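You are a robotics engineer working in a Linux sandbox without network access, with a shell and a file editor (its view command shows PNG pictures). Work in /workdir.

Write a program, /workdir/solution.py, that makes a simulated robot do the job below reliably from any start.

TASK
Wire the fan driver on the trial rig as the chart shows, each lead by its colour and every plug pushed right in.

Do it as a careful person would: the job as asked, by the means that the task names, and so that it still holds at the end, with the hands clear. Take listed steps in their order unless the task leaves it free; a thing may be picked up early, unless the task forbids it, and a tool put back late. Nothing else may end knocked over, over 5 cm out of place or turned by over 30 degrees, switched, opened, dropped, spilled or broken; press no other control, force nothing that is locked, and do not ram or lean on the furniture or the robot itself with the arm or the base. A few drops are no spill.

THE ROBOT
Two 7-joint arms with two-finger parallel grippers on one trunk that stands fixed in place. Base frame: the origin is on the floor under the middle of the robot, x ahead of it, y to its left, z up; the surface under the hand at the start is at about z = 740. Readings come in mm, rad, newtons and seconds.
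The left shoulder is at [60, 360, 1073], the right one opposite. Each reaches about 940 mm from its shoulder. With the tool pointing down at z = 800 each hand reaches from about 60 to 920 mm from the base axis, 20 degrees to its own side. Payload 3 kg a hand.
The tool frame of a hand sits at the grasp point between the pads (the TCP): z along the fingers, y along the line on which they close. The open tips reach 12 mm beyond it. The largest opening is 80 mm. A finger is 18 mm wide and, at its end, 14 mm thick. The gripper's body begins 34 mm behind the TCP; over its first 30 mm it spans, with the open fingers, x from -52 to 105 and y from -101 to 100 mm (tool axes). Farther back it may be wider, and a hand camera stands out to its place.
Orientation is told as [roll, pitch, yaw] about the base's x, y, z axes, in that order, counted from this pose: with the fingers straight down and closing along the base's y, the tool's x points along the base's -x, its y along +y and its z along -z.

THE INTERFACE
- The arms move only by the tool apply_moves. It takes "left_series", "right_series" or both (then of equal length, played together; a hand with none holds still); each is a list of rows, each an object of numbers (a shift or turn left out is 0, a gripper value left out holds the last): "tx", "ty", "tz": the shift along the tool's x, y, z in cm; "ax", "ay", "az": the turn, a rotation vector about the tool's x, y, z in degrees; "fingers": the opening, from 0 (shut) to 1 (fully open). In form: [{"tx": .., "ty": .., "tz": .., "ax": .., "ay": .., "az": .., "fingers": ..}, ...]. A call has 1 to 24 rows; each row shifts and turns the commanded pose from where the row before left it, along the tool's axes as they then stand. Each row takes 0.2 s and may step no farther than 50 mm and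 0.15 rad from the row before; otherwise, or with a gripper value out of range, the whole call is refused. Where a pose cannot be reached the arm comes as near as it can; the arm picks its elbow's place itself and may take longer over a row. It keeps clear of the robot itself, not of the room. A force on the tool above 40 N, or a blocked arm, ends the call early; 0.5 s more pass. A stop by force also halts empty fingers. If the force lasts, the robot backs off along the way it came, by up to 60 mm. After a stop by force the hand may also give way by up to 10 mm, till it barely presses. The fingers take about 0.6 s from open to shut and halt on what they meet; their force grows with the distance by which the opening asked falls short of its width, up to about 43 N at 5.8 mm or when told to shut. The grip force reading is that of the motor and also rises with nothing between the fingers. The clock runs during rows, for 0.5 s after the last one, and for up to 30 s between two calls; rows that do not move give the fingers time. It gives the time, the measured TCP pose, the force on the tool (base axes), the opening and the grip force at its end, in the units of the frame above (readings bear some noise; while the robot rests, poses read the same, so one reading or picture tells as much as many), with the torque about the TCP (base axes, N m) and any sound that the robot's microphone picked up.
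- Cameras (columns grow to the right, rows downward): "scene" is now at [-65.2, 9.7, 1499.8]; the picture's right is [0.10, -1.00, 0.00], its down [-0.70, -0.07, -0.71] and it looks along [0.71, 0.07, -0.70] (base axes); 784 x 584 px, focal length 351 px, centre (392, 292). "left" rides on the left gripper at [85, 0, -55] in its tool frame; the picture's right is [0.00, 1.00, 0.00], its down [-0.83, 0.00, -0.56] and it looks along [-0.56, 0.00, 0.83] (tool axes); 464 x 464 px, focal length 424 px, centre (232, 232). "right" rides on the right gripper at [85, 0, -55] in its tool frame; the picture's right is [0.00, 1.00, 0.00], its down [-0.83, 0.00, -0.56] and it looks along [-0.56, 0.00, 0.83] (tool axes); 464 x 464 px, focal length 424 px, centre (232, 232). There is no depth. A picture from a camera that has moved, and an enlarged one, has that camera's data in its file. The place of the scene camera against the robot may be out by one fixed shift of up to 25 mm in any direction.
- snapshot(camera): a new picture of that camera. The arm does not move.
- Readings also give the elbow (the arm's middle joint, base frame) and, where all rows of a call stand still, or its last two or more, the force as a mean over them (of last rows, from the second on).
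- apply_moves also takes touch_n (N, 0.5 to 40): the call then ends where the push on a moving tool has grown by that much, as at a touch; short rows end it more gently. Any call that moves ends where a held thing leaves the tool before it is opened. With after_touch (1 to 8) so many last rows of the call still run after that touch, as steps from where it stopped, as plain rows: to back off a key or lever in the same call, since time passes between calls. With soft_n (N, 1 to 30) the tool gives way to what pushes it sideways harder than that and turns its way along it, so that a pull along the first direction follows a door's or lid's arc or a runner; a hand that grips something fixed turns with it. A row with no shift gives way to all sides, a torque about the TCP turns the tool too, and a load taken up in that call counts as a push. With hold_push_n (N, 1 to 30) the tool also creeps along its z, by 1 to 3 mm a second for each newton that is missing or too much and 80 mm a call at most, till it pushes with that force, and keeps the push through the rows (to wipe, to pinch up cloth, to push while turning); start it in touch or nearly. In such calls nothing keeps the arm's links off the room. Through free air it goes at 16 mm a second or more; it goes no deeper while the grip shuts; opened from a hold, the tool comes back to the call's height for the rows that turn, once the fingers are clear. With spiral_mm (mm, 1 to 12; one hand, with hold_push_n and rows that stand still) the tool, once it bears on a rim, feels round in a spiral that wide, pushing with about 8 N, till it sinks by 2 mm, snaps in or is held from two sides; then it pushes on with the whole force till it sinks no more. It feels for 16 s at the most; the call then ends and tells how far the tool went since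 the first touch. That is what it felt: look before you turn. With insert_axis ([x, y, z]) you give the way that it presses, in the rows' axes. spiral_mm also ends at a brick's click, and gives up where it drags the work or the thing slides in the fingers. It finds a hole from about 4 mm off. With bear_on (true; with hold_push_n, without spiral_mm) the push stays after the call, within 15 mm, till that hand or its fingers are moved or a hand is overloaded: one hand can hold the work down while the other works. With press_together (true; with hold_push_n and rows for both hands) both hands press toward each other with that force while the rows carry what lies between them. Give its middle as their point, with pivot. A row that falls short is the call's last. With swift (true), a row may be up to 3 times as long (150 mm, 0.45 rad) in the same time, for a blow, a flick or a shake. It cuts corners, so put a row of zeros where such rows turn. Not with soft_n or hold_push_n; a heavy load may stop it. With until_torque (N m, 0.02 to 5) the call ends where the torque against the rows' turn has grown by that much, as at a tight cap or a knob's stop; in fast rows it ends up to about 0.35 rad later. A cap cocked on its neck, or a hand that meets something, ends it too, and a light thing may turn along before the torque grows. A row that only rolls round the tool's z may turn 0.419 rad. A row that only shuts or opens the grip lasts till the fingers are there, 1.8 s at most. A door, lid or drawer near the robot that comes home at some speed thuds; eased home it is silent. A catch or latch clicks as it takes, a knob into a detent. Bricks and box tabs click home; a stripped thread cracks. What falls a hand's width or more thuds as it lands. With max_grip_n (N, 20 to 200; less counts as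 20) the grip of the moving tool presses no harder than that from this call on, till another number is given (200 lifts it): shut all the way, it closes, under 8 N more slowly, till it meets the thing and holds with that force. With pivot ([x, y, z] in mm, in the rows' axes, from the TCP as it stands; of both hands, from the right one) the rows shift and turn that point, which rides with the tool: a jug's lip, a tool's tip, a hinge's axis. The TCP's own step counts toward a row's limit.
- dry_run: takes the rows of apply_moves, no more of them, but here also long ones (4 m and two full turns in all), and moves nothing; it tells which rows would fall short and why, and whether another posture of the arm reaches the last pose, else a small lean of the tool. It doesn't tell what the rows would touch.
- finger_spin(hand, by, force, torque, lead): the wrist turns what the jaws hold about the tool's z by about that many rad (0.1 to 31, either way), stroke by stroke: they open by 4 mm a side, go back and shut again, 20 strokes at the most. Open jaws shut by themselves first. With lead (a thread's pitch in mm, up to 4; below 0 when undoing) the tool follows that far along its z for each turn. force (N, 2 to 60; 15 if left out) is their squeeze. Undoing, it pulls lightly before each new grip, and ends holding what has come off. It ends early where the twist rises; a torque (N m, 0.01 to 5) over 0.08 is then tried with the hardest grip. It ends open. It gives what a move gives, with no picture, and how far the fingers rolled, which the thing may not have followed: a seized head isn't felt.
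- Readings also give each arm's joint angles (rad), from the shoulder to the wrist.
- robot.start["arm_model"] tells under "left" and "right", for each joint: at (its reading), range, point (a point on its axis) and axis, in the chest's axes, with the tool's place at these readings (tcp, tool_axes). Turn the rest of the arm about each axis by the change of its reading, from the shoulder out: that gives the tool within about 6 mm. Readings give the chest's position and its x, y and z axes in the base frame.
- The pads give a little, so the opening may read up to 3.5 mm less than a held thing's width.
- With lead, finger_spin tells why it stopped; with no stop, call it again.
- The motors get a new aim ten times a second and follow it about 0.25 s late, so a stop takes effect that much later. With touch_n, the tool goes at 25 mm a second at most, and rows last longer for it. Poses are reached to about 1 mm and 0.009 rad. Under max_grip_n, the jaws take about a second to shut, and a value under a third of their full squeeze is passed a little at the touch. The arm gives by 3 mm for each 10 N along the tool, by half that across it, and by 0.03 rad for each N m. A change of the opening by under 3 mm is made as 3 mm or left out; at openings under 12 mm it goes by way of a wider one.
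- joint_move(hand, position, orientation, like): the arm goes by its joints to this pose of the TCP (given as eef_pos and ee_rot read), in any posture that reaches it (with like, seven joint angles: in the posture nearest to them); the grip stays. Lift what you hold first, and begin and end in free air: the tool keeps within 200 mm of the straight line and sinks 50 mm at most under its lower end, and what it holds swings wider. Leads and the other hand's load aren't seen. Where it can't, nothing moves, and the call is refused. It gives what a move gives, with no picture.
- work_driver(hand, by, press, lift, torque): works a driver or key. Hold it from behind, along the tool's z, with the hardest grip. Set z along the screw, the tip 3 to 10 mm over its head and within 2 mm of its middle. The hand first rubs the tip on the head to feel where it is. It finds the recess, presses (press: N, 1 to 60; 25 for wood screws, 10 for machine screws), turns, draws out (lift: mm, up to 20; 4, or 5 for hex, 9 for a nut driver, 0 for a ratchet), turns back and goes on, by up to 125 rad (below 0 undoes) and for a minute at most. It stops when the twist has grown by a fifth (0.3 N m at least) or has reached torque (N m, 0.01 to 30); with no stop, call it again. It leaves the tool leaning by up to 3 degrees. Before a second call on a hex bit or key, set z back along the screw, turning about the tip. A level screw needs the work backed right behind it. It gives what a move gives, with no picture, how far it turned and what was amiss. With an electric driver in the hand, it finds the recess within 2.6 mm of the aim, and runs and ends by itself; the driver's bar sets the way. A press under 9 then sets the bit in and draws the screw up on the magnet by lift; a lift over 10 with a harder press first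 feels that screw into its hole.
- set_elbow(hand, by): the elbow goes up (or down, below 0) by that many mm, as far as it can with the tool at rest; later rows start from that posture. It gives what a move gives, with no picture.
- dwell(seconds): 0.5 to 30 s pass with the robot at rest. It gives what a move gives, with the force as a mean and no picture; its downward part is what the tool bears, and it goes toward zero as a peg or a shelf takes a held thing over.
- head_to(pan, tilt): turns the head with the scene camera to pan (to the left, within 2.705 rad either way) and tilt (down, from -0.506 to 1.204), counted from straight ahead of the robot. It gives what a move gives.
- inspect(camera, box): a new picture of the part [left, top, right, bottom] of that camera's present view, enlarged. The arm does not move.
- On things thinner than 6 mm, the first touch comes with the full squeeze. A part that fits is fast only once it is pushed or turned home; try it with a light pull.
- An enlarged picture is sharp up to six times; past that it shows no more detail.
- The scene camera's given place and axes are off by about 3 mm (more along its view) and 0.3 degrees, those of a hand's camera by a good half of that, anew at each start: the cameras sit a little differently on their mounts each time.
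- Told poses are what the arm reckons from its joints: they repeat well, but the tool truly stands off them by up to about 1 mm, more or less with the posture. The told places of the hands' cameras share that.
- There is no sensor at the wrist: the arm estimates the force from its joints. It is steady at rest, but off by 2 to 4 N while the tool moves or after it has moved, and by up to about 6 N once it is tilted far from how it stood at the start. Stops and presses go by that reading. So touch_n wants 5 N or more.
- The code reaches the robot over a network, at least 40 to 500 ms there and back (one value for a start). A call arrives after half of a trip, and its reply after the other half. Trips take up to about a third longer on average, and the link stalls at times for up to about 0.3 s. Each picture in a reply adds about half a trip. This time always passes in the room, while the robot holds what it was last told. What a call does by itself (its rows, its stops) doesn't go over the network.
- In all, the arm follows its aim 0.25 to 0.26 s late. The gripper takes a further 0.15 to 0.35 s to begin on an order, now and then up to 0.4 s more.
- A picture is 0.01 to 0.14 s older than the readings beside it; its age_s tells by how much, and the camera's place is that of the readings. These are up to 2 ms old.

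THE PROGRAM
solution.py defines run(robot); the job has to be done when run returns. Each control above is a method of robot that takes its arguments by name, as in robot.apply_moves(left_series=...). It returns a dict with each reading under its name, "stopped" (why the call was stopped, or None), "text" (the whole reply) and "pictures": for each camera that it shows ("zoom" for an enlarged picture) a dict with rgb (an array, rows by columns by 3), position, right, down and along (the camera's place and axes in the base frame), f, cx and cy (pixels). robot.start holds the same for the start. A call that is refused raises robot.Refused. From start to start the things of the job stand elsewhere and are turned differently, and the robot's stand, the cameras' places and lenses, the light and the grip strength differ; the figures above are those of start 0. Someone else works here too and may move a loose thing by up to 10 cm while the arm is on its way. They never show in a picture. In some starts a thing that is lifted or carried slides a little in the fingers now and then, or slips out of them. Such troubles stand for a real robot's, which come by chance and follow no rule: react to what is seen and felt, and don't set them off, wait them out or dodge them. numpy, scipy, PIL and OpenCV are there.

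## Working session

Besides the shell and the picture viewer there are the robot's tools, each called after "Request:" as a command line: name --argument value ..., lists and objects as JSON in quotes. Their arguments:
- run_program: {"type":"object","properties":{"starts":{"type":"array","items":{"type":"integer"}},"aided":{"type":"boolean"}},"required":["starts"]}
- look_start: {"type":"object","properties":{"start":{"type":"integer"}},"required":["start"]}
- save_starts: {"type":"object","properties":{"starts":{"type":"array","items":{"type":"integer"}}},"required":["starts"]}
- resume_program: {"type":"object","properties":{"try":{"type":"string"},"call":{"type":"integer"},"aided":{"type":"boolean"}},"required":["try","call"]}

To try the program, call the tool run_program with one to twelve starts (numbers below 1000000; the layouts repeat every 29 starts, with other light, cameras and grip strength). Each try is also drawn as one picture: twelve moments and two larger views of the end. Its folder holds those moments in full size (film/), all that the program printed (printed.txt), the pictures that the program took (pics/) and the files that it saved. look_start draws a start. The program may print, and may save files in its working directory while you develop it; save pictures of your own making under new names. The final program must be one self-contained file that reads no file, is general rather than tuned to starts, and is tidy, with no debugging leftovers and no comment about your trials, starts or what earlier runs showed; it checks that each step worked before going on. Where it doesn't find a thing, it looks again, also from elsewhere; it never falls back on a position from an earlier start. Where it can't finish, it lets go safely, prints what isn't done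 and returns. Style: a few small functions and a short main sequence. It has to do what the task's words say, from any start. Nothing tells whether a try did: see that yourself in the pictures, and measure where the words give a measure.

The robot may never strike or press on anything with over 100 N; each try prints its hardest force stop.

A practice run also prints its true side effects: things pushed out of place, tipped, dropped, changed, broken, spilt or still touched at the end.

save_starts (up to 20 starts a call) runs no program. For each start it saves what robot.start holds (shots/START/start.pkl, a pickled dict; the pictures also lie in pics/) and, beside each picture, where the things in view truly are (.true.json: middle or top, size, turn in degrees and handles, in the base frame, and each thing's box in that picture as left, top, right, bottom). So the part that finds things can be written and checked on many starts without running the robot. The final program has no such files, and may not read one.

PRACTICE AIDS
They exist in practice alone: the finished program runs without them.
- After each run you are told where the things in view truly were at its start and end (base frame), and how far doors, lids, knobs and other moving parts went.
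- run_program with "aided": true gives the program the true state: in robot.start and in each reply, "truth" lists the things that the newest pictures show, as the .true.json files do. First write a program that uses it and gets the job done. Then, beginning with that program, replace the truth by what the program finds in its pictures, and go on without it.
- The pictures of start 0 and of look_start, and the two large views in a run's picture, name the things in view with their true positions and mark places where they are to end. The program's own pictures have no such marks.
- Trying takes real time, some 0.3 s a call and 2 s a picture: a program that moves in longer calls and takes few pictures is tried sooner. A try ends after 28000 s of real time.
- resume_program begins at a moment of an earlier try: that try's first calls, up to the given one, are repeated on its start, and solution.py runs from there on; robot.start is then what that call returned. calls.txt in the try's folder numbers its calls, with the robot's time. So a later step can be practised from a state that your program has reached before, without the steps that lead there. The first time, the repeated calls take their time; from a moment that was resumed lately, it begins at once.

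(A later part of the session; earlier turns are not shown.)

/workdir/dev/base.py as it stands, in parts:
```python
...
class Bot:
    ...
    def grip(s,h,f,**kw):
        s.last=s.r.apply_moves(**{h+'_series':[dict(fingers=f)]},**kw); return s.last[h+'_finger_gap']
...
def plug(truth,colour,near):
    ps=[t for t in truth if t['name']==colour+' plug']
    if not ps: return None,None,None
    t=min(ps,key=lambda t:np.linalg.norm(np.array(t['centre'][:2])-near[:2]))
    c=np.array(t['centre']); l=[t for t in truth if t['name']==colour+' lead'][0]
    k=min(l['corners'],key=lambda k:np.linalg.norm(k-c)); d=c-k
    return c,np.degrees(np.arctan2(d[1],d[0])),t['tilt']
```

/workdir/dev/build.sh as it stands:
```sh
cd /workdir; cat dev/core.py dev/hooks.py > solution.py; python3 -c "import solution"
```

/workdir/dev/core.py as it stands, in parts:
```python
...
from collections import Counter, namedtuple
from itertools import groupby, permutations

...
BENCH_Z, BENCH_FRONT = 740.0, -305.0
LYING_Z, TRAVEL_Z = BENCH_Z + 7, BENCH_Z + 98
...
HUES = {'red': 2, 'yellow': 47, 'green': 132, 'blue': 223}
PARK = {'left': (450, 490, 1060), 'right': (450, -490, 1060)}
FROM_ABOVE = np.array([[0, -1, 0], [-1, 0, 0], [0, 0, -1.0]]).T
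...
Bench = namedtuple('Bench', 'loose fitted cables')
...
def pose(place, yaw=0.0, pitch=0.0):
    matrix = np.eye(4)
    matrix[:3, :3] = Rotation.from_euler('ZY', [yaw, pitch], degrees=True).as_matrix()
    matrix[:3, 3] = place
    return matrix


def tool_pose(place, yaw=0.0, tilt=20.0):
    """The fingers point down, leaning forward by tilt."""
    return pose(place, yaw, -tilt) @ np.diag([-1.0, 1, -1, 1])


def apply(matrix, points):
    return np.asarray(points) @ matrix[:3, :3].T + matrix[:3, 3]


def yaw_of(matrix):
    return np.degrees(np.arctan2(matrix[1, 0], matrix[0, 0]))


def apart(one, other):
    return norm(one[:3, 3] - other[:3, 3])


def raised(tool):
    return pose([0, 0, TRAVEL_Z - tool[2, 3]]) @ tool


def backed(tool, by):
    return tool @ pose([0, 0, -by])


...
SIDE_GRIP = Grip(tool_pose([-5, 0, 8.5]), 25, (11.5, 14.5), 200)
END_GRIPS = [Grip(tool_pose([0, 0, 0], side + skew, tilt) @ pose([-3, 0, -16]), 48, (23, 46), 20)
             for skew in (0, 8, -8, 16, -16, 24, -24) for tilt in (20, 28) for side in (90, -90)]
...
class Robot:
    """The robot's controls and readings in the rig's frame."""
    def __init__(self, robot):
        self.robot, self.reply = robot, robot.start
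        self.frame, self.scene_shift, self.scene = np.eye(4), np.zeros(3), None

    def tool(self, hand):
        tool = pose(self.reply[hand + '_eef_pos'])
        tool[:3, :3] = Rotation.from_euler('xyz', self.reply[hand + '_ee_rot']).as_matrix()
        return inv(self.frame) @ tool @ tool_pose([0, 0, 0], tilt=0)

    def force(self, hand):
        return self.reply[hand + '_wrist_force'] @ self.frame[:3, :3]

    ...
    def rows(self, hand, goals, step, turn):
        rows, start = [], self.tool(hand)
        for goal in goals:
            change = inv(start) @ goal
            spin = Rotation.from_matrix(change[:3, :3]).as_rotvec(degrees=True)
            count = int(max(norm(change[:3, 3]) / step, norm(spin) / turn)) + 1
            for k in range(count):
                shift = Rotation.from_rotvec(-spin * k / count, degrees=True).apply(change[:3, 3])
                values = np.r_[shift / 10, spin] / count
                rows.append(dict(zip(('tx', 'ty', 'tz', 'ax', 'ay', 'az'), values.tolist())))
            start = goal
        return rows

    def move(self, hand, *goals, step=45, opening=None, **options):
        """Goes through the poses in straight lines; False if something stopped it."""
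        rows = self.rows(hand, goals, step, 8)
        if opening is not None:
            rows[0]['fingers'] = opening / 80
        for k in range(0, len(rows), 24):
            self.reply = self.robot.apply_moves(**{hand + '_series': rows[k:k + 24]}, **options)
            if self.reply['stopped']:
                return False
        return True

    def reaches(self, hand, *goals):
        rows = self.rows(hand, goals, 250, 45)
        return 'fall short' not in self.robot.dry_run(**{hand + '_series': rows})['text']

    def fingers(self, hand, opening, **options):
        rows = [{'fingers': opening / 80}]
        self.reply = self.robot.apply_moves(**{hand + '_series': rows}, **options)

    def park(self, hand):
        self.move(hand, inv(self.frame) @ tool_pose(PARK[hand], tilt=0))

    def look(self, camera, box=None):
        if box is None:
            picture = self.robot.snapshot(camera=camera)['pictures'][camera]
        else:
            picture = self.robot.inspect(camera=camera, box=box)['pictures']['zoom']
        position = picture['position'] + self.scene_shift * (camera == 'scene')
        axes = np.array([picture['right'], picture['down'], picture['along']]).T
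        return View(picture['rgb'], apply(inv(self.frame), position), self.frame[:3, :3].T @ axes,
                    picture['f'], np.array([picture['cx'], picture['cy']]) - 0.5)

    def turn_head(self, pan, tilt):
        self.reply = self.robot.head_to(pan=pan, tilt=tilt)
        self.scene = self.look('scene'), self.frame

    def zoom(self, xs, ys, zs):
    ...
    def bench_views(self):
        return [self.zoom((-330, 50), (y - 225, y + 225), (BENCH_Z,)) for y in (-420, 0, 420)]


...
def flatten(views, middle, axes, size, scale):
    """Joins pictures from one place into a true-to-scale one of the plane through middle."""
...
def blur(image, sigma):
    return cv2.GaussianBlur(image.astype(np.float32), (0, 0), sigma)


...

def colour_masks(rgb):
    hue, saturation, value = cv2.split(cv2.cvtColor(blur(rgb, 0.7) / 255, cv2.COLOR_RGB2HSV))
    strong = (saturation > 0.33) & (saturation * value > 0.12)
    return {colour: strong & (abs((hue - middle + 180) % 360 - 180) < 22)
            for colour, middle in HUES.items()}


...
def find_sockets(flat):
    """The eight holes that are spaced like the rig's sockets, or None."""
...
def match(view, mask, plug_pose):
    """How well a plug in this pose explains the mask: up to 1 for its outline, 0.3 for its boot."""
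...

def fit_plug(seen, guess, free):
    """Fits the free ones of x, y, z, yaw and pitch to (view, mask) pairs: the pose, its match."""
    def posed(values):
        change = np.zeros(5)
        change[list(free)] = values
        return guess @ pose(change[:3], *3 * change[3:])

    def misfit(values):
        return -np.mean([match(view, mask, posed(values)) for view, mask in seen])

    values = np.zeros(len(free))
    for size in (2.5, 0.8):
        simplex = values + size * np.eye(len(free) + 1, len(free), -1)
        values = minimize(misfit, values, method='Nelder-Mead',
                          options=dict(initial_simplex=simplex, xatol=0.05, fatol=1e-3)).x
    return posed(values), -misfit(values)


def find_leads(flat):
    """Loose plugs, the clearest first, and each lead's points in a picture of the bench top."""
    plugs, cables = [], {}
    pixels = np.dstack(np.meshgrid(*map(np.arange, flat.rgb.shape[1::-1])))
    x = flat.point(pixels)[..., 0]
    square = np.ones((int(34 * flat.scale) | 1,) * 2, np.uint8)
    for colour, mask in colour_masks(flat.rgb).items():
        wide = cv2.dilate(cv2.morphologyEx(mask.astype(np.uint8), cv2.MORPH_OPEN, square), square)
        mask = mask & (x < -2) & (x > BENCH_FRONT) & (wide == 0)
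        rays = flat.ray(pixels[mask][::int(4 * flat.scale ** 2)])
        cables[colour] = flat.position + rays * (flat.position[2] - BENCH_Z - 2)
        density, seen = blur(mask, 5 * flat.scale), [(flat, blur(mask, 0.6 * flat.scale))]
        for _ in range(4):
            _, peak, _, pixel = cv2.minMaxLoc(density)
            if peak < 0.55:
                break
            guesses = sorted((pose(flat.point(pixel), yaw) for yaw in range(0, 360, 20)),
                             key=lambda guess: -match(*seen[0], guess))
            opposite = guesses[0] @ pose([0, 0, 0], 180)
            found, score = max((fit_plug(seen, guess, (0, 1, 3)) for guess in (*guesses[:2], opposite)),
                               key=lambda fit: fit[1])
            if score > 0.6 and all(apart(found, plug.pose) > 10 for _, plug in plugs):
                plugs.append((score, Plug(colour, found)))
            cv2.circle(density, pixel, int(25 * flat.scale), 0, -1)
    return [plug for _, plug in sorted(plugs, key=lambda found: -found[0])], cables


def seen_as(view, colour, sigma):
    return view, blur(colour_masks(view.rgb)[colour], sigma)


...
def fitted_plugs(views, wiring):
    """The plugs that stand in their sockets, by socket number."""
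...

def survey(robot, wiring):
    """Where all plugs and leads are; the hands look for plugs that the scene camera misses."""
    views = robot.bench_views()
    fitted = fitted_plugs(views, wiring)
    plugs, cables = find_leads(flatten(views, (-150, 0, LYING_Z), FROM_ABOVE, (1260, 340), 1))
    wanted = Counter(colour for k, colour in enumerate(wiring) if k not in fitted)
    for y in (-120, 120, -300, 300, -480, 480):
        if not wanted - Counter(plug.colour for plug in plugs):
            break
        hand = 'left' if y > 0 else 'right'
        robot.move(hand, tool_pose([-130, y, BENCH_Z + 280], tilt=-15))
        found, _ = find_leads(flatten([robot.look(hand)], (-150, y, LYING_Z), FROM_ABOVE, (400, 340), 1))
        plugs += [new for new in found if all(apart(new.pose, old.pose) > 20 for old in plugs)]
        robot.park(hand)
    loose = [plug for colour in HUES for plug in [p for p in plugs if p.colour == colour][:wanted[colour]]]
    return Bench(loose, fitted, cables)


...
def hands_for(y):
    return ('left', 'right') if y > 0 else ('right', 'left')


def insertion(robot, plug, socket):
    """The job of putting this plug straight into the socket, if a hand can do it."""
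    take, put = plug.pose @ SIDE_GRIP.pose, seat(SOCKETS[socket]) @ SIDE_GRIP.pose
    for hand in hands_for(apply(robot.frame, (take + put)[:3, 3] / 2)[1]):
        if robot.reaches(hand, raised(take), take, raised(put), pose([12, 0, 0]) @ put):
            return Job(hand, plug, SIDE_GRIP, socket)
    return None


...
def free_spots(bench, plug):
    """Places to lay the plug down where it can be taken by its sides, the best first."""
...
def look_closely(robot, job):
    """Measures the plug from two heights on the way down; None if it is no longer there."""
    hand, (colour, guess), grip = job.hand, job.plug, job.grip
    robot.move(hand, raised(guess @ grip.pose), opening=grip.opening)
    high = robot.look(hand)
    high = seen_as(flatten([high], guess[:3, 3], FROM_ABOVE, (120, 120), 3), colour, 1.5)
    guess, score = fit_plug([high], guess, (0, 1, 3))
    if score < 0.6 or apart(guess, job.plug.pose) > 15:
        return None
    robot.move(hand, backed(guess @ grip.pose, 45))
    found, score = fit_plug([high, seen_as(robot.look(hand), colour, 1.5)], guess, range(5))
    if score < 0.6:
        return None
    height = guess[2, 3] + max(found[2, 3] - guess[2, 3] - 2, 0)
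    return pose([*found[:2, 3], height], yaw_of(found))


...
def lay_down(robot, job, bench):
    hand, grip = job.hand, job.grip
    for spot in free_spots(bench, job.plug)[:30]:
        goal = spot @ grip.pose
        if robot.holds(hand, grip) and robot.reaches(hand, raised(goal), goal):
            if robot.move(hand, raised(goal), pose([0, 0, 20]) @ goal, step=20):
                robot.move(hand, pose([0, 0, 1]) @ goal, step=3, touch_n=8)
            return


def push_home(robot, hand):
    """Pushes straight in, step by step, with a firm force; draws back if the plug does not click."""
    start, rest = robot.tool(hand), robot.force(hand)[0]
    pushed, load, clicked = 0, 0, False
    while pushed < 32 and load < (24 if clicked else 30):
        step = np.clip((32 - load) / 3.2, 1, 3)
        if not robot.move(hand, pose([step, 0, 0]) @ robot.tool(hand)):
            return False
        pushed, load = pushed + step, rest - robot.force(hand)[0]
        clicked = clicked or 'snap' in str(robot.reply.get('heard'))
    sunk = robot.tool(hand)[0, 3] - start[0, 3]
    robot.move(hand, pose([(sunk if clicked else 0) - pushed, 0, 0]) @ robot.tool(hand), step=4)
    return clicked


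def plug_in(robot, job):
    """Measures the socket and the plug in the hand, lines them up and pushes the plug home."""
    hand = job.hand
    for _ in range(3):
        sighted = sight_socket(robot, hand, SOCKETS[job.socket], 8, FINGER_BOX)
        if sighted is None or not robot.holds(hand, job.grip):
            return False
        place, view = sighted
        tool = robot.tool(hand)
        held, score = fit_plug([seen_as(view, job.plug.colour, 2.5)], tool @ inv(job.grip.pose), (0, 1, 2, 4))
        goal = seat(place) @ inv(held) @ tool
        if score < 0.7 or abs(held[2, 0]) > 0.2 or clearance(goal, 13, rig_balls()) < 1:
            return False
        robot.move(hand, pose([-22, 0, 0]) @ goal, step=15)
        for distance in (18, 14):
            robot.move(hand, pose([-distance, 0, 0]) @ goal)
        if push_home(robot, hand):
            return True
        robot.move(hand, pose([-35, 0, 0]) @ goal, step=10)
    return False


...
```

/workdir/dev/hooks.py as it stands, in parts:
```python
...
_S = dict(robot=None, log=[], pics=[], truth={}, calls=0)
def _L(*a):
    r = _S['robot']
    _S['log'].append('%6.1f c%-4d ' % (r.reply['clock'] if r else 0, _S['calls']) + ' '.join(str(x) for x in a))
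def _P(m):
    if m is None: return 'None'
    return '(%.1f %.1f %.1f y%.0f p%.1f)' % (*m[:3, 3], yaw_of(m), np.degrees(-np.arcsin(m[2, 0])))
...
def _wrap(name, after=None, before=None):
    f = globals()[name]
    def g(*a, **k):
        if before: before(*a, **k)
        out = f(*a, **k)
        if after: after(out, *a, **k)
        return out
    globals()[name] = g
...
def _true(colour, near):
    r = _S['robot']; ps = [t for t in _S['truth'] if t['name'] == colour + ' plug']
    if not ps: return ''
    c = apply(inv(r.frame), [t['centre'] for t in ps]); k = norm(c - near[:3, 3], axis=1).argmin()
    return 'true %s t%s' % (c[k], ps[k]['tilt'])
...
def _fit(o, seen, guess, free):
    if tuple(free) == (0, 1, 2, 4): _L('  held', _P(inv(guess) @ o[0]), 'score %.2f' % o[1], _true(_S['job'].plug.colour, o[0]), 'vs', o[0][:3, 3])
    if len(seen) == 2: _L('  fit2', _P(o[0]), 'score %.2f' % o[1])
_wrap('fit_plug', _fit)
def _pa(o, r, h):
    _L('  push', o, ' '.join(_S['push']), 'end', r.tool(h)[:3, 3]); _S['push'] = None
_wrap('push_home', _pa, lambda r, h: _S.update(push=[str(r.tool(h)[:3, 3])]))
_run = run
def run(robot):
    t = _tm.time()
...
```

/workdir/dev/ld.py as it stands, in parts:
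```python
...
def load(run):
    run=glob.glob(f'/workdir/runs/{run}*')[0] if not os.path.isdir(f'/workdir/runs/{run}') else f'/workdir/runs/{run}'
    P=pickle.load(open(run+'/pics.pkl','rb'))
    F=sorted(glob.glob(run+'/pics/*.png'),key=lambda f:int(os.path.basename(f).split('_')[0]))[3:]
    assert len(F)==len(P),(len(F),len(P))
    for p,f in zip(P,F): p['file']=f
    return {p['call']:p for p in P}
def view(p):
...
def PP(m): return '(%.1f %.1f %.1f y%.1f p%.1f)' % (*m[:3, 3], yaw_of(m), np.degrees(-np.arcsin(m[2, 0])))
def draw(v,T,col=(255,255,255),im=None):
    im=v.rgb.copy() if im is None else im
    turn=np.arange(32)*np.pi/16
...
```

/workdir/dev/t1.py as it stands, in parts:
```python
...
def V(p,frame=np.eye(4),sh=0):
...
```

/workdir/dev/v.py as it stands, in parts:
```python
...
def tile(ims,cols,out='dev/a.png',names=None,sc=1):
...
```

View /workdir/dev/b.png

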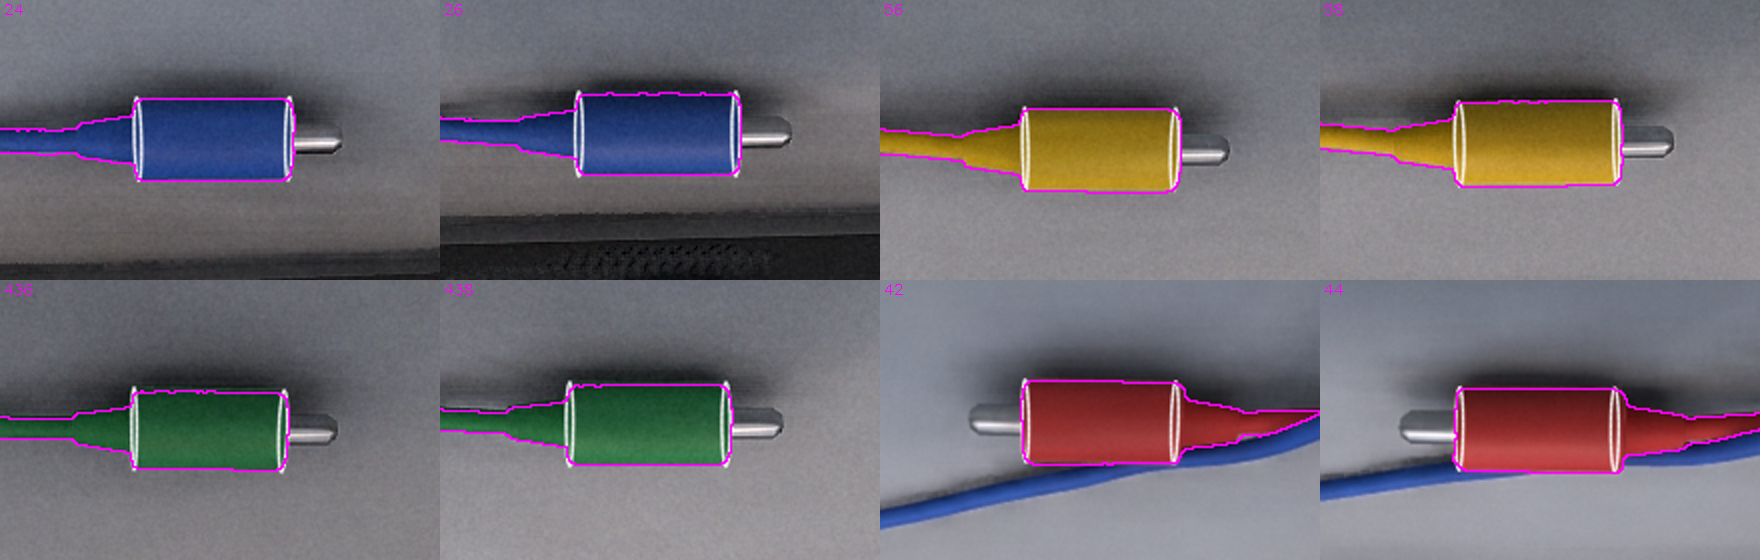

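```bash
cd /workdir; sed -n 436,443p runs/011_start0/calls.txt; cat dev/core.py > solution.py; cat >> solution.py <<'E'
np.set_printoptions(precision=1, suppress=True, linewidth=220)
def run(robot):
    b=Robot(robot); h='left'; b.frame=pose([712,148.6,0])
    b.reply=robot.dwell(seconds=0.5)
    for k,(dx,dy,dz,dyaw,F) in enumerate([(3,-3,0,-6,20),(0,0,0,0,20),(0,0,-1,0,20),(0,0,1,0,20),(0,0,2,0,20),(2,0,0,0,20),(0,0,0,0,200),(0,0,-1,0,200),(-2,0,1,0,20)]):
        b.move(h,backed(b.tool(h),45 if k else 1)); b.reply=robot.dwell(seconds=0.5)
        v=b.look(h); g=pose([-171.5,292,747],76) if k==0 else f
        f,s=fit_plug([seen_as(v,'green',1.5)],g,(0,1,3))
        goal=pose([dx-(0),dy,dz])@f@pose([0,0,0],dyaw)@END_GRIPS[1].pose
        b.move(h,backed(goal,10)); b.reply=robot.dwell(seconds=0.5); b.move(h,goal,step=3); b.reply=robot.dwell(seconds=0.5)
        rel=apply(inv(b.tool(h)),f[:3,3]); F0=b.force(h)
        b.fingers(h,0,max_grip_n=F)
        print(k,(dx,dy,dz,dyaw,F),'plug in tool',rel,'F0',F0,'F',b.force(h),'gap',b.reply['left_finger_gap'],b.reply['left_finger_force'],str(b.reply['stopped'])[:70])
        b.move(h,backed(b.tool(h),15)); print('    lifted gap',b.reply['left_finger_gap']); b.move(h,pose([0,0,.5])@goal,step=4)
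        b.fingers(h,48)
    b.move(h,raised(b.tool(h))); b.park(h); t=b.reply['clock']
    print('elbow',b.reply['left_elbow'],b.reply['left_joint angles'])
    b.reply=robot.set_elbow(hand=h,by=100); print('set_elbow',b.reply['clock']-t,b.reply['left_elbow'],b.reply['left_eef_pos'],b.reply['left_joint angles'],b.reply['text'][-200:]); t=b.reply['clock']
    b.reply=robot.joint_move(hand=h,position=[450,490,1060],orientation=[0,0,0],like=[0.3,-0.3,0,2.3,0,1.1,0.3]); print('joint',b.reply['clock']-t,b.reply['left_elbow'],b.reply['left_eef_pos'],b.reply['left_joint angles'],b.reply['text'][-200:])
    b.frame=np.eye(4)
    b.move(h,tool_pose([450,1150,1060],tilt=0)); print(b.reply['left_eef_pos'],b.reply['stopped'],b.reply['text'][-250:])
    b.move(h,pose([0,-100,0])@b.tool(h)); print(b.reply['left_eef_pos'],b.reply['stopped'],b.reply['text'][-100:])
E
```

```text
436 552.0 s snapshot
437 552.9 s apply_moves
438 553.0 s snapshot
439 554.1 s apply_moves
440 556.1 s apply_moves
441 558.1 s apply_moves
442 559.9 s apply_moves
443 560.2 s dry_run
```

Request:
resume_program --try "runs/011_start0" --call 438

```text
start 0: the program ran to its end; ended at 680 s after 106 calls; force stops 0; side effects: none; picture: runs/012_start0/film.png
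truly, at the start (base frame, mm): red lead middle [616.0, 149.0, 743.0]; red plug middle [593.0, 404.0, 747.0], turned -161.0 degrees; red plug middle [643.0, -105.0, 747.0], turned 6.0 degrees; blue lead middle [662.0, -20.0, 743.0]; blue plug middle [672.0, 195.0, 747.0], turned 168.0 degrees; blue plug middle [652.0, -237.0, 747.0], turned 4.0 degrees; green lead middle [535.0, 217.0, 743.0]; green plug middle [548.0, 468.0, 747.0], turned 177.0 degrees; green plug middle [523.0, -34.0, 747.0], turned -2.0 degrees; yellow lead middle [585.0, 174.0, 743.0]; yellow plug middle [608.0, 475.0, 747.0], turned -4.0 degrees; yellow plug middle [567.0, -126.0, 747.0], turned 175.0 degrees
truly, at the end (base frame, mm): red lead middle [624.0, 271.0, 758.0]; red plug middle [696.0, 455.0, 774.0], turned -91.0 degrees; red plug middle [696.0, 177.0, 774.0], turned 87.0 degrees; blue lead middle [600.0, 70.0, 756.0]; blue plug middle [696.0, 123.0, 774.0], turned 84.0 degrees; blue plug middle [696.0, -40.0, 774.0], turned 116.0 degrees; green lead middle [539.0, 200.0, 748.0]; green plug middle [535.0, 427.0, 747.0], turned -18.0 degrees; green plug middle [696.0, 69.0, 774.0], turned 105.0 degrees; yellow lead middle [579.0, 32.0, 752.0]; yellow plug middle [696.0, 231.0, 774.0], turned 90.0 degrees; yellow plug middle [696.0, -160.0, 774.0], turned 90.0 degrees
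0 (3, -3, 0, -6, 20) plug in tool [ 7.   1.9 15.4] F0 [-1.2  0.4  0.6] F [-0.5  0.6  4.8] gap 26.2 17.3 None
    lifted gap 26.2
1 (0, 0, 0, 0, 20) plug in tool [ 2.4 -0.2 15.9] F0 [-0.7  1.2  0.1] F [-0.4  1.4 -0.9] gap 26.2 16.8 None
    lifted gap 26.2
2 (0, 0, -1, 0, 20) plug in tool [ 2.7 -0.1 15.6] F0 [-0.3  1.6  1.6] F [-0.5  1.2  0.4] gap 26.2 16.6 None
    lifted gap 26.2
3 (0, 0, 1, 0, 20) plug in tool [ 2.7 -0.7 17.3] F0 [-0.4  0.  -0.3] F [-0.2  0.  -0.3] gap 26.2 21.6 None
    lifted gap 25.9
4 (0, 0, 2, 0, 20) plug in tool [ 4.  -0.1 18. ] F0 [0.3 1.8 0.3] F [0.3 1.8 0.4] gap 25.9 21.1 None
    lifted gap 17.3
5 (2, 0, 0, 0, 20) plug in tool [ 5.3 -0.5 16.3] F0 [0.2 0.4 0.1] F [ 0.4  1.  -0.6] gap 26.2 16.5 None
    lifted gap 26.2
6 (0, 0, 0, 0, 200) plug in tool [ 2.8 -0.3 15.9] F0 [ 0.7  1.2 -0.6] F [-0.1  0.1  2.6] gap 25.7 42.9 None
    lifted gap 25.7
7 (0, 0, -1, 0, 200) plug in tool [ 2.9 -0.2 15.1] F0 [-0.9  0.1 -0.3] F [-1.6  0.4  2.7] gap 25.7 43.2 None
    lifted gap 25.7
8 (-2, 0, 1, 0, 20) plug in tool [ 2.   0.5 17.6] F0 [ 0.8  0.5 -0.3] F [ 0.8  0.4 -0.3] gap 26.2 17.2 None
    lifted gap 26.2
elbow [96.9, 171.1, 1336.0] [-1.405, -0.749, 0.963, 2.487, 0.644, 1.213, -0.845]
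set_elbow 1.6999999999999318 [31.9, 293.1, 1391.1] [449.0, 490.5, 1060.2] [-0.731, -0.44, 0.386, 2.52, 0.187, 1.035, -0.475] -0.295, 1.066, -0.084]
right_elbow: [-6.2, -431.2, 1385.0]
chest position: [-0.2, 0.4, 1073.0]
chest axes: [[1.0, 0.0, 0.0001], [0.0, 1.0, -0.0002], [-0.0001, 0.0002, 1.0]]
head pan, tilt: [0.0, 0.85]
joint 2.300000000000068 [-4.9, 407.1, 1390.0] [449.6, 490.4, 1060.1] [0.161, -0.452, -0.454, 2.519, -0.227, 1.042, -0.138] 0.597, 2.503, -0.295, 1.066, -0.084]
right_elbow: [-6.2, -431.2, 1385.0]
chest position: [-0.1, 0.2, 1073.0]
chest axes: [[1.0, 0.0, 0.0], [0.0, 1.0, 0.0], [0.0, 0.0, 1.0]]
head pan, tilt: [0.0, 0.85]
[449.8, 1035.7, 1058.4] None  -0.084]
right_elbow: [-6.1, -430.1, 1384.9]
left joints allow a turn about the tool's z of: [2.443, -3.142]
chest position: [-0.1, 0.1, 1073.0]
chest axes: [[1.0, 0.0002, 0.0], [-0.0002, 1.0, 0.0001], [0.0, -0.0001, 1.0]]
head pan, tilt: [0.0, 0.85]
[449.9, 936.3, 1057.8] None ]
chest axes: [[1.0, -0.0001, 0.0], [0.0001, 1.0, 0.0], [0.0, 0.0, 1.0]]
head pan, tilt: [0.0, 0.85]
```

```bash
cd /workdir && python3 - <<'E'
s=open('dev/core.py').read()
def rep(a,b,n=1):
    global s
    assert s.count(a)>=1,a
    s=s.replace(a,b)
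rep("""        self.frame, self.scene_shift, self.scene = np.eye(4), np.zeros(3), None
""","""        self.frame, self.scene_shift, self.scene = np.eye(4), np.zeros(3), None
        self.aims, self.postures = {hand: self.tool(hand) for hand in PARK}, {}
""")
rep("""    def force(self, hand):""","""    def aim(self, hand):
        return inv(self.frame) @ self.aims[hand]

    def force(self, hand):""")
rep("rows, start = [], self.tool(hand)","rows, start = [], self.aim(hand)")
rep("""            if self.reply['stopped']:
                return False
        return True
""","""            if self.reply['stopped']:
                break
        short = apart(self.tool(hand), goals[-1]) > 5 and norm(self.force(hand)) < 7
        failed = bool(self.reply['stopped']) or short
        self.aims[hand] = self.frame @ (self.tool(hand) if failed else goals[-1])
        return not failed

    def nudge(self, hand, shift, **options):
        return self.move(hand, pose(shift) @ self.aim(hand), **options)

    def settle(self):
        self.reply = self.robot.dwell(seconds=0.5)
""")
rep('''"""Goes through the poses in straight lines; False if something stopped it."""''','''"""Goes through the poses in straight lines; False if it was stopped or fell short."""''')
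rep("""        self.reply = self.robot.apply_moves(**{hand + '_series': rows}, **options)

    def park(self, hand):
        self.move(hand, inv(self.frame) @ tool_pose(PARK[hand], tilt=0))

    def look(self, camera, box=None):
        if box is None:""","""        self.reply = self.robot.apply_moves(**{hand + '_series': rows}, **options)
        if self.reply['stopped']:
            self.aims[hand] = self.frame @ self.tool(hand)

    def park(self, hand):
        \"\"\"Takes the hand, and an elbow that has wandered, out of the scene camera's way.\"\"\"
        self.move(hand, inv(self.frame) @ tool_pose(PARK[hand], tilt=0))
        now = self.reply[hand + '_elbow'], self.reply[hand + '_joint angles']
        elbow, joints = self.postures.setdefault(hand, now)
        if norm(np.subtract(now[0], elbow)) > 60:
            with suppress(self.robot.Refused):
                self.reply = self.robot.joint_move(hand=hand, position=list(PARK[hand]),
                                                   orientation=[0, 0, 0], like=list(joints))
                self.aims[hand] = tool_pose(PARK[hand], tilt=0)

    def look(self, camera, box=None):
        if camera != 'scene':
            self.settle()
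        if box is None:""")
rep("from itertools import groupby, permutations","from contextlib import suppress\nfrom itertools import permutations")
rep("""def colour_masks(rgb):
    hue, saturation, value = cv2.split(cv2.cvtColor(blur(rgb, 0.7) / 255, cv2.COLOR_RGB2HSV))
    strong = (saturation > 0.33) & (saturation * value > 0.12)
    return {colour: strong & (abs((hue - middle + 180) % 360 - 180) < 22)
            for colour, middle in HUES.items()}
""","""def colour_maps(rgb):
    \"\"\"How surely, from 0 to 1, each pixel has each lead's colour.\"\"\"
    hue, saturation, value = cv2.split(cv2.cvtColor(blur(rgb, 0.7) / 255, cv2.COLOR_RGB2HSV))
    strength = np.clip((saturation - 0.15) / 0.45, 0, 1) * np.clip(saturation * value / 0.08 - 0.5, 0, 1)
    return {colour: strength * (abs((hue - middle + 180) % 360 - 180) < 22)
            for colour, middle in HUES.items()}


def colour_masks(rgb):
    return {colour: strength > 0.45 for colour, strength in colour_maps(rgb).items()}
""")
rep("""def seen_as(view, colour, sigma):
    return view, blur(colour_masks(view.rgb)[colour], sigma)
""","""def seen_as(view, colour, sigma, bridge=1):
    \"\"\"The view with its map of one colour; bridge closes glare and shade across a barrel.\"\"\"
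    strength = cv2.morphologyEx(colour_maps(view.rgb)[colour], cv2.MORPH_CLOSE, np.ones((bridge, 1)))
    return view, blur(strength, sigma)
""")
rep("""    robot.move(hand, backed(guess @ grip.pose, 45))
    found, score = fit_plug([high, seen_as(robot.look(hand), colour, 1.5)], guess, range(5))
    if score < 0.6:
        return None
    height = guess[2, 3] + max(found[2, 3] - guess[2, 3] - 2, 0)
    return pose([*found[:2, 3], height], yaw_of(found))
""","""    robot.move(hand, backed(guess @ grip.pose, 45))
    found, score = fit_plug([high, seen_as(robot.look(hand), colour, 1.5)], guess, (0, 1, 2, 3))
    if score < 0.6 or apart(found, guess) > 12:
        return None
    return found if found[2, 3] > guess[2, 3] + 3 else guess
""")
rep("held, score = fit_plug([seen_as(view, job.plug.colour, 2.5)], tool @ inv(job.grip.pose), (0, 1, 2, 4))",
    "seen = seen_as(view, job.plug.colour, 2.5, bridge=55)\n        held, score = fit_plug([seen], tool @ inv(job.grip.pose), (0, 1, 2, 4))")
rep("""        robot.move(hand, pose([-22, 0, 0]) @ goal, step=15)
        for distance in (18, 14):
            robot.move(hand, pose([-distance, 0, 0]) @ goal)
""","""        robot.move(hand, pose([-24, 0, 0]) @ goal, step=15)
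        for distance in (19, 14):
            robot.settle()
            robot.nudge(hand, goal[:3, 3] - [distance, 0, 0] - robot.tool(hand)[:3, 3])
""")
rep("if not robot.move(hand, pose([step, 0, 0]) @ robot.tool(hand)):","if not robot.nudge(hand, [step, 0, 0]):")
rep("robot.move(hand, pose([(sunk if clicked else 0) - pushed, 0, 0]) @ robot.tool(hand), step=4)","robot.nudge(hand, [(sunk if clicked else 0) - pushed, 0, 0], step=4)")
rep("hands_for(apply(robot.frame, (take + put)[:3, 3] / 2)[1])","hands_for(apply(robot.frame @ plug.pose, [100, 0, 0])[1])")
rep("for spot in free_spots(bench, job.plug)[:30]:","for spot in (*free_spots(bench, job.plug)[:30], job.plug.pose):")
rep("""    views = robot.bench_views()
    fitted = fitted_plugs(views, wiring)
    plugs, cables = find_leads(flatten(views, (-150, 0, LYING_Z), FROM_ABOVE, (1260, 340), 1))
    wanted = Counter(colour for k, colour in enumerate(wiring) if k not in fitted)
    for y in (-120, 120, -300, 300, -480, 480):
        if not wanted - Counter(plug.colour for plug in plugs):
            break
        hand = 'left' if y > 0 else 'right'
        robot.move(hand, tool_pose([-130, y, BENCH_Z + 280], tilt=-15))
        found, _ = find_leads(flatten([robot.look(hand)], (-150, y, LYING_Z), FROM_ABOVE, (400, 340), 1))
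        plugs += [new for new in found if all(apart(new.pose, old.pose) > 20 for old in plugs)]
        robot.park(hand)
    loose = [plug for colour in HUES for plug in [p for p in plugs if p.colour == colour][:wanted[colour]]]
    return Bench(loose, fitted, cables)
""","""    fitted, plugs, cables = {}, [], {}
    for views in looks_at_bench(robot):
        fitted = fitted_plugs(views, wiring) | fitted
        found, points = find_leads(flatten(views, (-150, 0, LYING_Z), FROM_ABOVE, (1260, 340), 1))
        plugs += [new for new in found if all(apart(new.pose, old.pose) > 12 for old in plugs)]
        cables = cables or points
        wanted = Counter(colour for k, colour in enumerate(wiring) if k not in fitted)
        loose = [p for colour in HUES for p in [p for p in plugs if p.colour == colour][:wanted[colour]]]
        if len(loose) + len(fitted) == len(wiring):
            break
    return Bench(loose, fitted, cables)
""")
rep("""def survey(robot, wiring):
    \"\"\"Where all plugs and leads are; the hands look for plugs that the scene camera misses.\"\"\"""","""def looks_at_bench(robot):
    \"\"\"Pictures of the bench: from the scene camera, then, as long as asked for, from the hands.\"\"\"
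    yield robot.bench_views()
    for hand, side in (('left', 1), ('right', -1)):
        views = []
        for y in (480, 280, 80):
            robot.move(hand, tool_pose([-110, side * y, BENCH_Z + 280], tilt=-15))
            views.append([robot.look(hand)])
        robot.park(hand)
        yield from views


def survey(robot, wiring):
    \"\"\"Where all plugs and leads are.\"\"\"""")
rep("np.ones((bridge, 1))","np.ones((bridge, 1), np.uint8)")
open('dev/core.py','w').write(s)
E
python3 - <<'E'
import sys; sys.path.insert(0,'dev')
from ld import *
P=load('011_start0')
ims=[];names=[]
for c,col in [(121,'blue'),(163,'red'),(235,'green'),(278,'green'),(300,'yellow'),(330,'yellow'),(361,'blue'),(482,'green')]:
  for cc in (c-2,c):
    p=P[cc]; v=view(p); T=p['tool'][p['camera']]; g=T@inv(SIDE_GRIP.pose)
    s=seen_as(v,col,2.5,55); f,sc=fit_plug([s],g,(0,1,2,4))
    print(cc,PP(inv(g)@f),apply(inv(g)@f,[22,0,0]),round(sc,2))
  ims.append(draw(v,f,(255,0,255),np.dstack([(s[1]*255).astype(np.uint8)]*3))); names.append(c)
tile(ims,4,'dev/b.png',names,.7)
E
python3 dev/t1.py | tail -10
```

```text
119 (2.0 -1.3 -1.2 y-0.0 p-3.3) [24.  -1.3  0. ] 1.06
121 (2.1 -1.7 -0.7 y0.0 p-3.5) [24.1 -1.7  0.6] 1.07
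161 (-0.8 -1.6 -0.4 y-0.0 p1.8) [21.2 -1.6 -1.1] 1.07
163 (-0.5 -1.7 -0.3 y0.0 p1.9) [21.5 -1.7 -1.1] 1.09
233 (2.2 -1.6 -4.8 y0.0 p-1.3) [24.2 -1.6 -4.4] 0.99
235 (2.0 -2.0 -4.6 y-0.0 p-1.5) [24.  -2.  -4.1] 0.99
276 (1.2 -1.5 -1.7 y-0.0 p-0.5) [23.2 -1.5 -1.5] 0.96
278 (1.6 -1.7 -1.6 y0.0 p-1.7) [23.6 -1.7 -1. ] 0.97
298 (0.5 -1.9 -0.8 y0.0 p-0.1) [22.5 -1.9 -0.7] 1.05
300 (-0.4 -1.9 -0.7 y0.0 p0.2) [21.6 -1.9 -0.8] 1.07
328 (-2.1 -0.8 2.3 y0.0 p1.8) [19.9 -0.8  1.6] 1.1
330 (-2.1 -0.2 2.1 y-0.0 p1.5) [19.9 -0.2  1.6] 1.1
359 (4.1 0.2 0.5 y0.0 p-1.4) [26.   0.2  1. ] 0.96
361 (4.2 -1.0 0.4 y0.0 p-1.4) [26.1 -1.   0.9] 0.96
480 (0.8 -1.5 -1.5 y-0.0 p-0.2) [22.8 -1.5 -1.4] 0.96
482 (-0.0 -1.5 -2.7 y-0.0 p7.8) [21.8 -1.5 -5.7] 0.91
0 [714.9 159.9] 8 1.5 [86, -92, 94, 85, -84, -92, 85, -93] [1034, 1119, 788, 840]
1 [788.1 -16. ] 9 1.5 [89, -88, 89, 76, -103, -88, -90, 86, -84] [979, 1094, 858, 1048]
2 [734.9  -4.9] 9 1.5 [-88, -94, 88, 84, 82, -95, -89, 92, 98] [1111, 1283, 812, 835]
3 [713.1 -17.3] 8 1.3 [-93, 87, -92, 93, 148, 72, -100, -88] [977, 1115, 830, 812]
4 [783.    0.7] 8 1.7 [-87, -83, 91, 95, -83, 94, -96, 86] [1084, 1256, 842, 855]
5 [775.7 107.2] 8 1.4 [-92, -84, 91, 95, 99, -79, 78, -100] [1085, 1222, 806, 842]
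6 [773.1  46.7] 8 1.6 [81, -89, 89, 82, -95, -96, -78, 100] [1079, 1180, 882, 882]
7 [756.9 150.1] 8 1.5 [93, -84, 100, -70, 95, -84, 90, -89] [1059, 1187, 834, 833]
8 [723.7  82.4] 8 1.2 [81, 80, 80, -85, -97, -101, 84, -94] [1006, 1143, 809, 805]
9 [711.5 -21.2] 8 1.5 [84, 96, 86, -93, -88, -82, 95, -85] [1035, 1193, 832, 902]
```

View /workdir/dev/b.png

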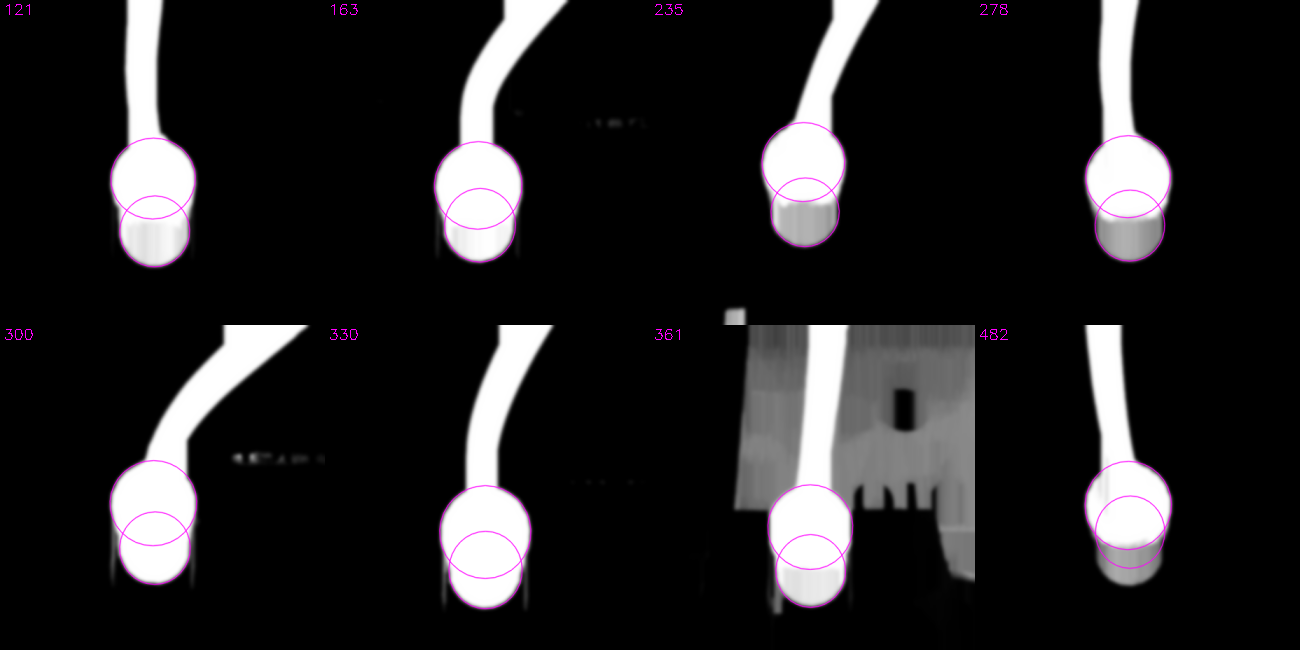

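```bash
cd /workdir && python3 - <<'E'
s=open('dev/core.py').read()
def rep(a,b,n=1):
    global s
    assert s.count(a)>=1,a
    s=s.replace(a,b)
rep('''def fit_plug(seen, guess, free):
    """Fits the free ones of x, y, z, yaw and pitch to (view, mask) pairs: the pose, its match."""
    def posed(values):''','''def fit_plug(seen, guess, free):
    """Fits the free ones of x, y, z, yaw and pitch to (view, map) pairs: the pose, its match."""
    def posed(values):''')
rep('''def find_leads(flat):''','''def best_fit(seen, guesses, free):
    return max((fit_plug(seen, guess, free) for guess in guesses), key=lambda fit: fit[1])


def find_leads(flat):''')
rep("""            found, score = max((fit_plug(seen, guess, (0, 1, 3)) for guess in (*guesses[:2], opposite)),
                               key=lambda fit: fit[1])
""","""            found, score = best_fit(seen, (*guesses[:2], opposite), (0, 1, 3))
""")
rep("""        seen = seen_as(view, job.plug.colour, 2.5, bridge=55)
        held, score = fit_plug([seen], tool @ inv(job.grip.pose), (0, 1, 2, 4))
""","""        guesses = [tool @ inv(job.grip.pose) @ pose([0, 0, z], 0, pitch)
                   for z in (-2, 1) for pitch in (-8, 0, 8)]
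        held, score = best_fit([seen_as(view, job.plug.colour, 2.5, bridge=55)], guesses, (0, 1, 2, 4))
""")
open('dev/core.py','w').write(s)
h=open('dev/hooks.py').read()
h=h.replace("""    if tuple(free) == (0, 1, 2, 4): _L('  held', _P(inv(guess) @ o[0]), 'score %.2f' % o[1], _true(_S['job'].plug.colour, o[0]), 'vs', o[0][:3, 3])
""","")
h=h.replace("_wrap('fit_plug', _fit)\n","""_wrap('fit_plug', _fit)
def _bf(o, seen, guesses, free):
    if tuple(free) == (0, 1, 2, 4):
        j = _S['job']; _L('  held', _P(j.grip.pose @ inv(_S['robot'].tool(j.hand)) @ o[0]), 'score %.2f' % o[1], _true(j.plug.colour, o[0]), 'vs', o[0][:3, 3])
_wrap('best_fit', _bf)
""")
open('dev/hooks.py','w').write(h)
E
python3 - <<'E'
import sys; sys.path.insert(0,'dev')
from ld import *
from t1 import V
bf=core.best_fit
def spy(*a):
    o=bf(*a); S.append((round(float(o[1]),2),o[0][:2,3].astype(int).tolist())); return o
core.best_fit=spy
for s in range(10):
    P=pickle.load(open(f'runs/008_start{s}/P.pkl','rb')); S=[]
    K=find_sockets(flatten([V(p) for p in P['z']],(750,0,774),FROM_ABOVE,(1300,340),1))
    F=pose([K[:,0].mean(),K[2:6,1].mean(),0])
    find_leads(flatten([V(p,F) for p in P['z']],(-150,0,747),FROM_ABOVE,(1260,340),1))
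    S.sort(reverse=True); print(s,[x[0] for x in S[:8]],S[8:11])
E
sh dev/build.sh
```

```text
0 [1.02, 1.02, 1.01, 1.01, 1.0, 0.99, 0.98, 0.98] [(0.94, [-145, -280]), (0.94, [-145, -280])]
1 [1.03, 1.02, 1.02, 1.02, 1.01, 1.0, 1.0, 1.0] [(0.93, [-29, 82]), (0.68, [-28, 72])]
2 [1.03, 1.02, 1.0, 0.96, 0.96, 0.94, 0.88, 0.88] [(0.86, [-260, 244]), (0.72, [-26, 402]), (0.66, [-259, 234])]
3 [1.02, 1.02, 1.01, 0.99, 0.97, 0.95, 0.94, 0.9] []
4 [1.02, 1.01, 1.01, 1.0, 1.0, 1.0, 1.0, 0.96] [(0.92, [-252, -337]), (0.91, [-184, 262]), (0.7, [-251, -328])]
5 [1.02, 1.01, 1.01, 1.01, 1.0, 0.99, 0.95, 0.95] [(0.72, [-72, 167]), (0.71, [-30, -235]), (0.71, [-116, 254])]
6 [1.03, 1.03, 1.03, 1.01, 1.01, 1.0, 1.0, 0.96] [(0.95, [-275, 183]), (0.95, [-275, 183]), (0.72, [-37, -291])]
7 [1.02, 1.02, 1.0, 1.0, 1.0, 1.0, 0.91, 0.91] [(0.9, [-270, -323]), (0.73, [-112, 250])]
8 [1.02, 1.02, 1.01, 1.01, 1.0, 0.99, 0.95, 0.92] [(0.71, [-281, -411])]
9 [1.03, 1.01, 1.01, 1.01, 1.0, 0.98, 0.93, 0.9] [(0.9, [-212, -266]), (0.73, [-69, -238]), (0.71, [-29, -111])]
```

```bash
cd /workdir && python3 - <<'E'
s=open('dev/core.py').read()
def rep(a,b,n=1):
    global s
    assert s.count(a)>=1,a
    s=s.replace(a,b)
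rep("if score > 0.6 and all(apart(found, plug.pose) > 10 for _, plug in plugs):","if score > 0.65:")
rep("""        plugs += [new for new in found if all(apart(new.pose, old.pose) > 12 for old in plugs)]
""","""        for new in found:
            if all(apart(new.pose, old.pose) > 20 for old in plugs if old.colour == new.colour):
                plugs.append(new)
""")
open('dev/core.py','w').write(s)
E
sh dev/build.sh
```

```text
(no output)
```

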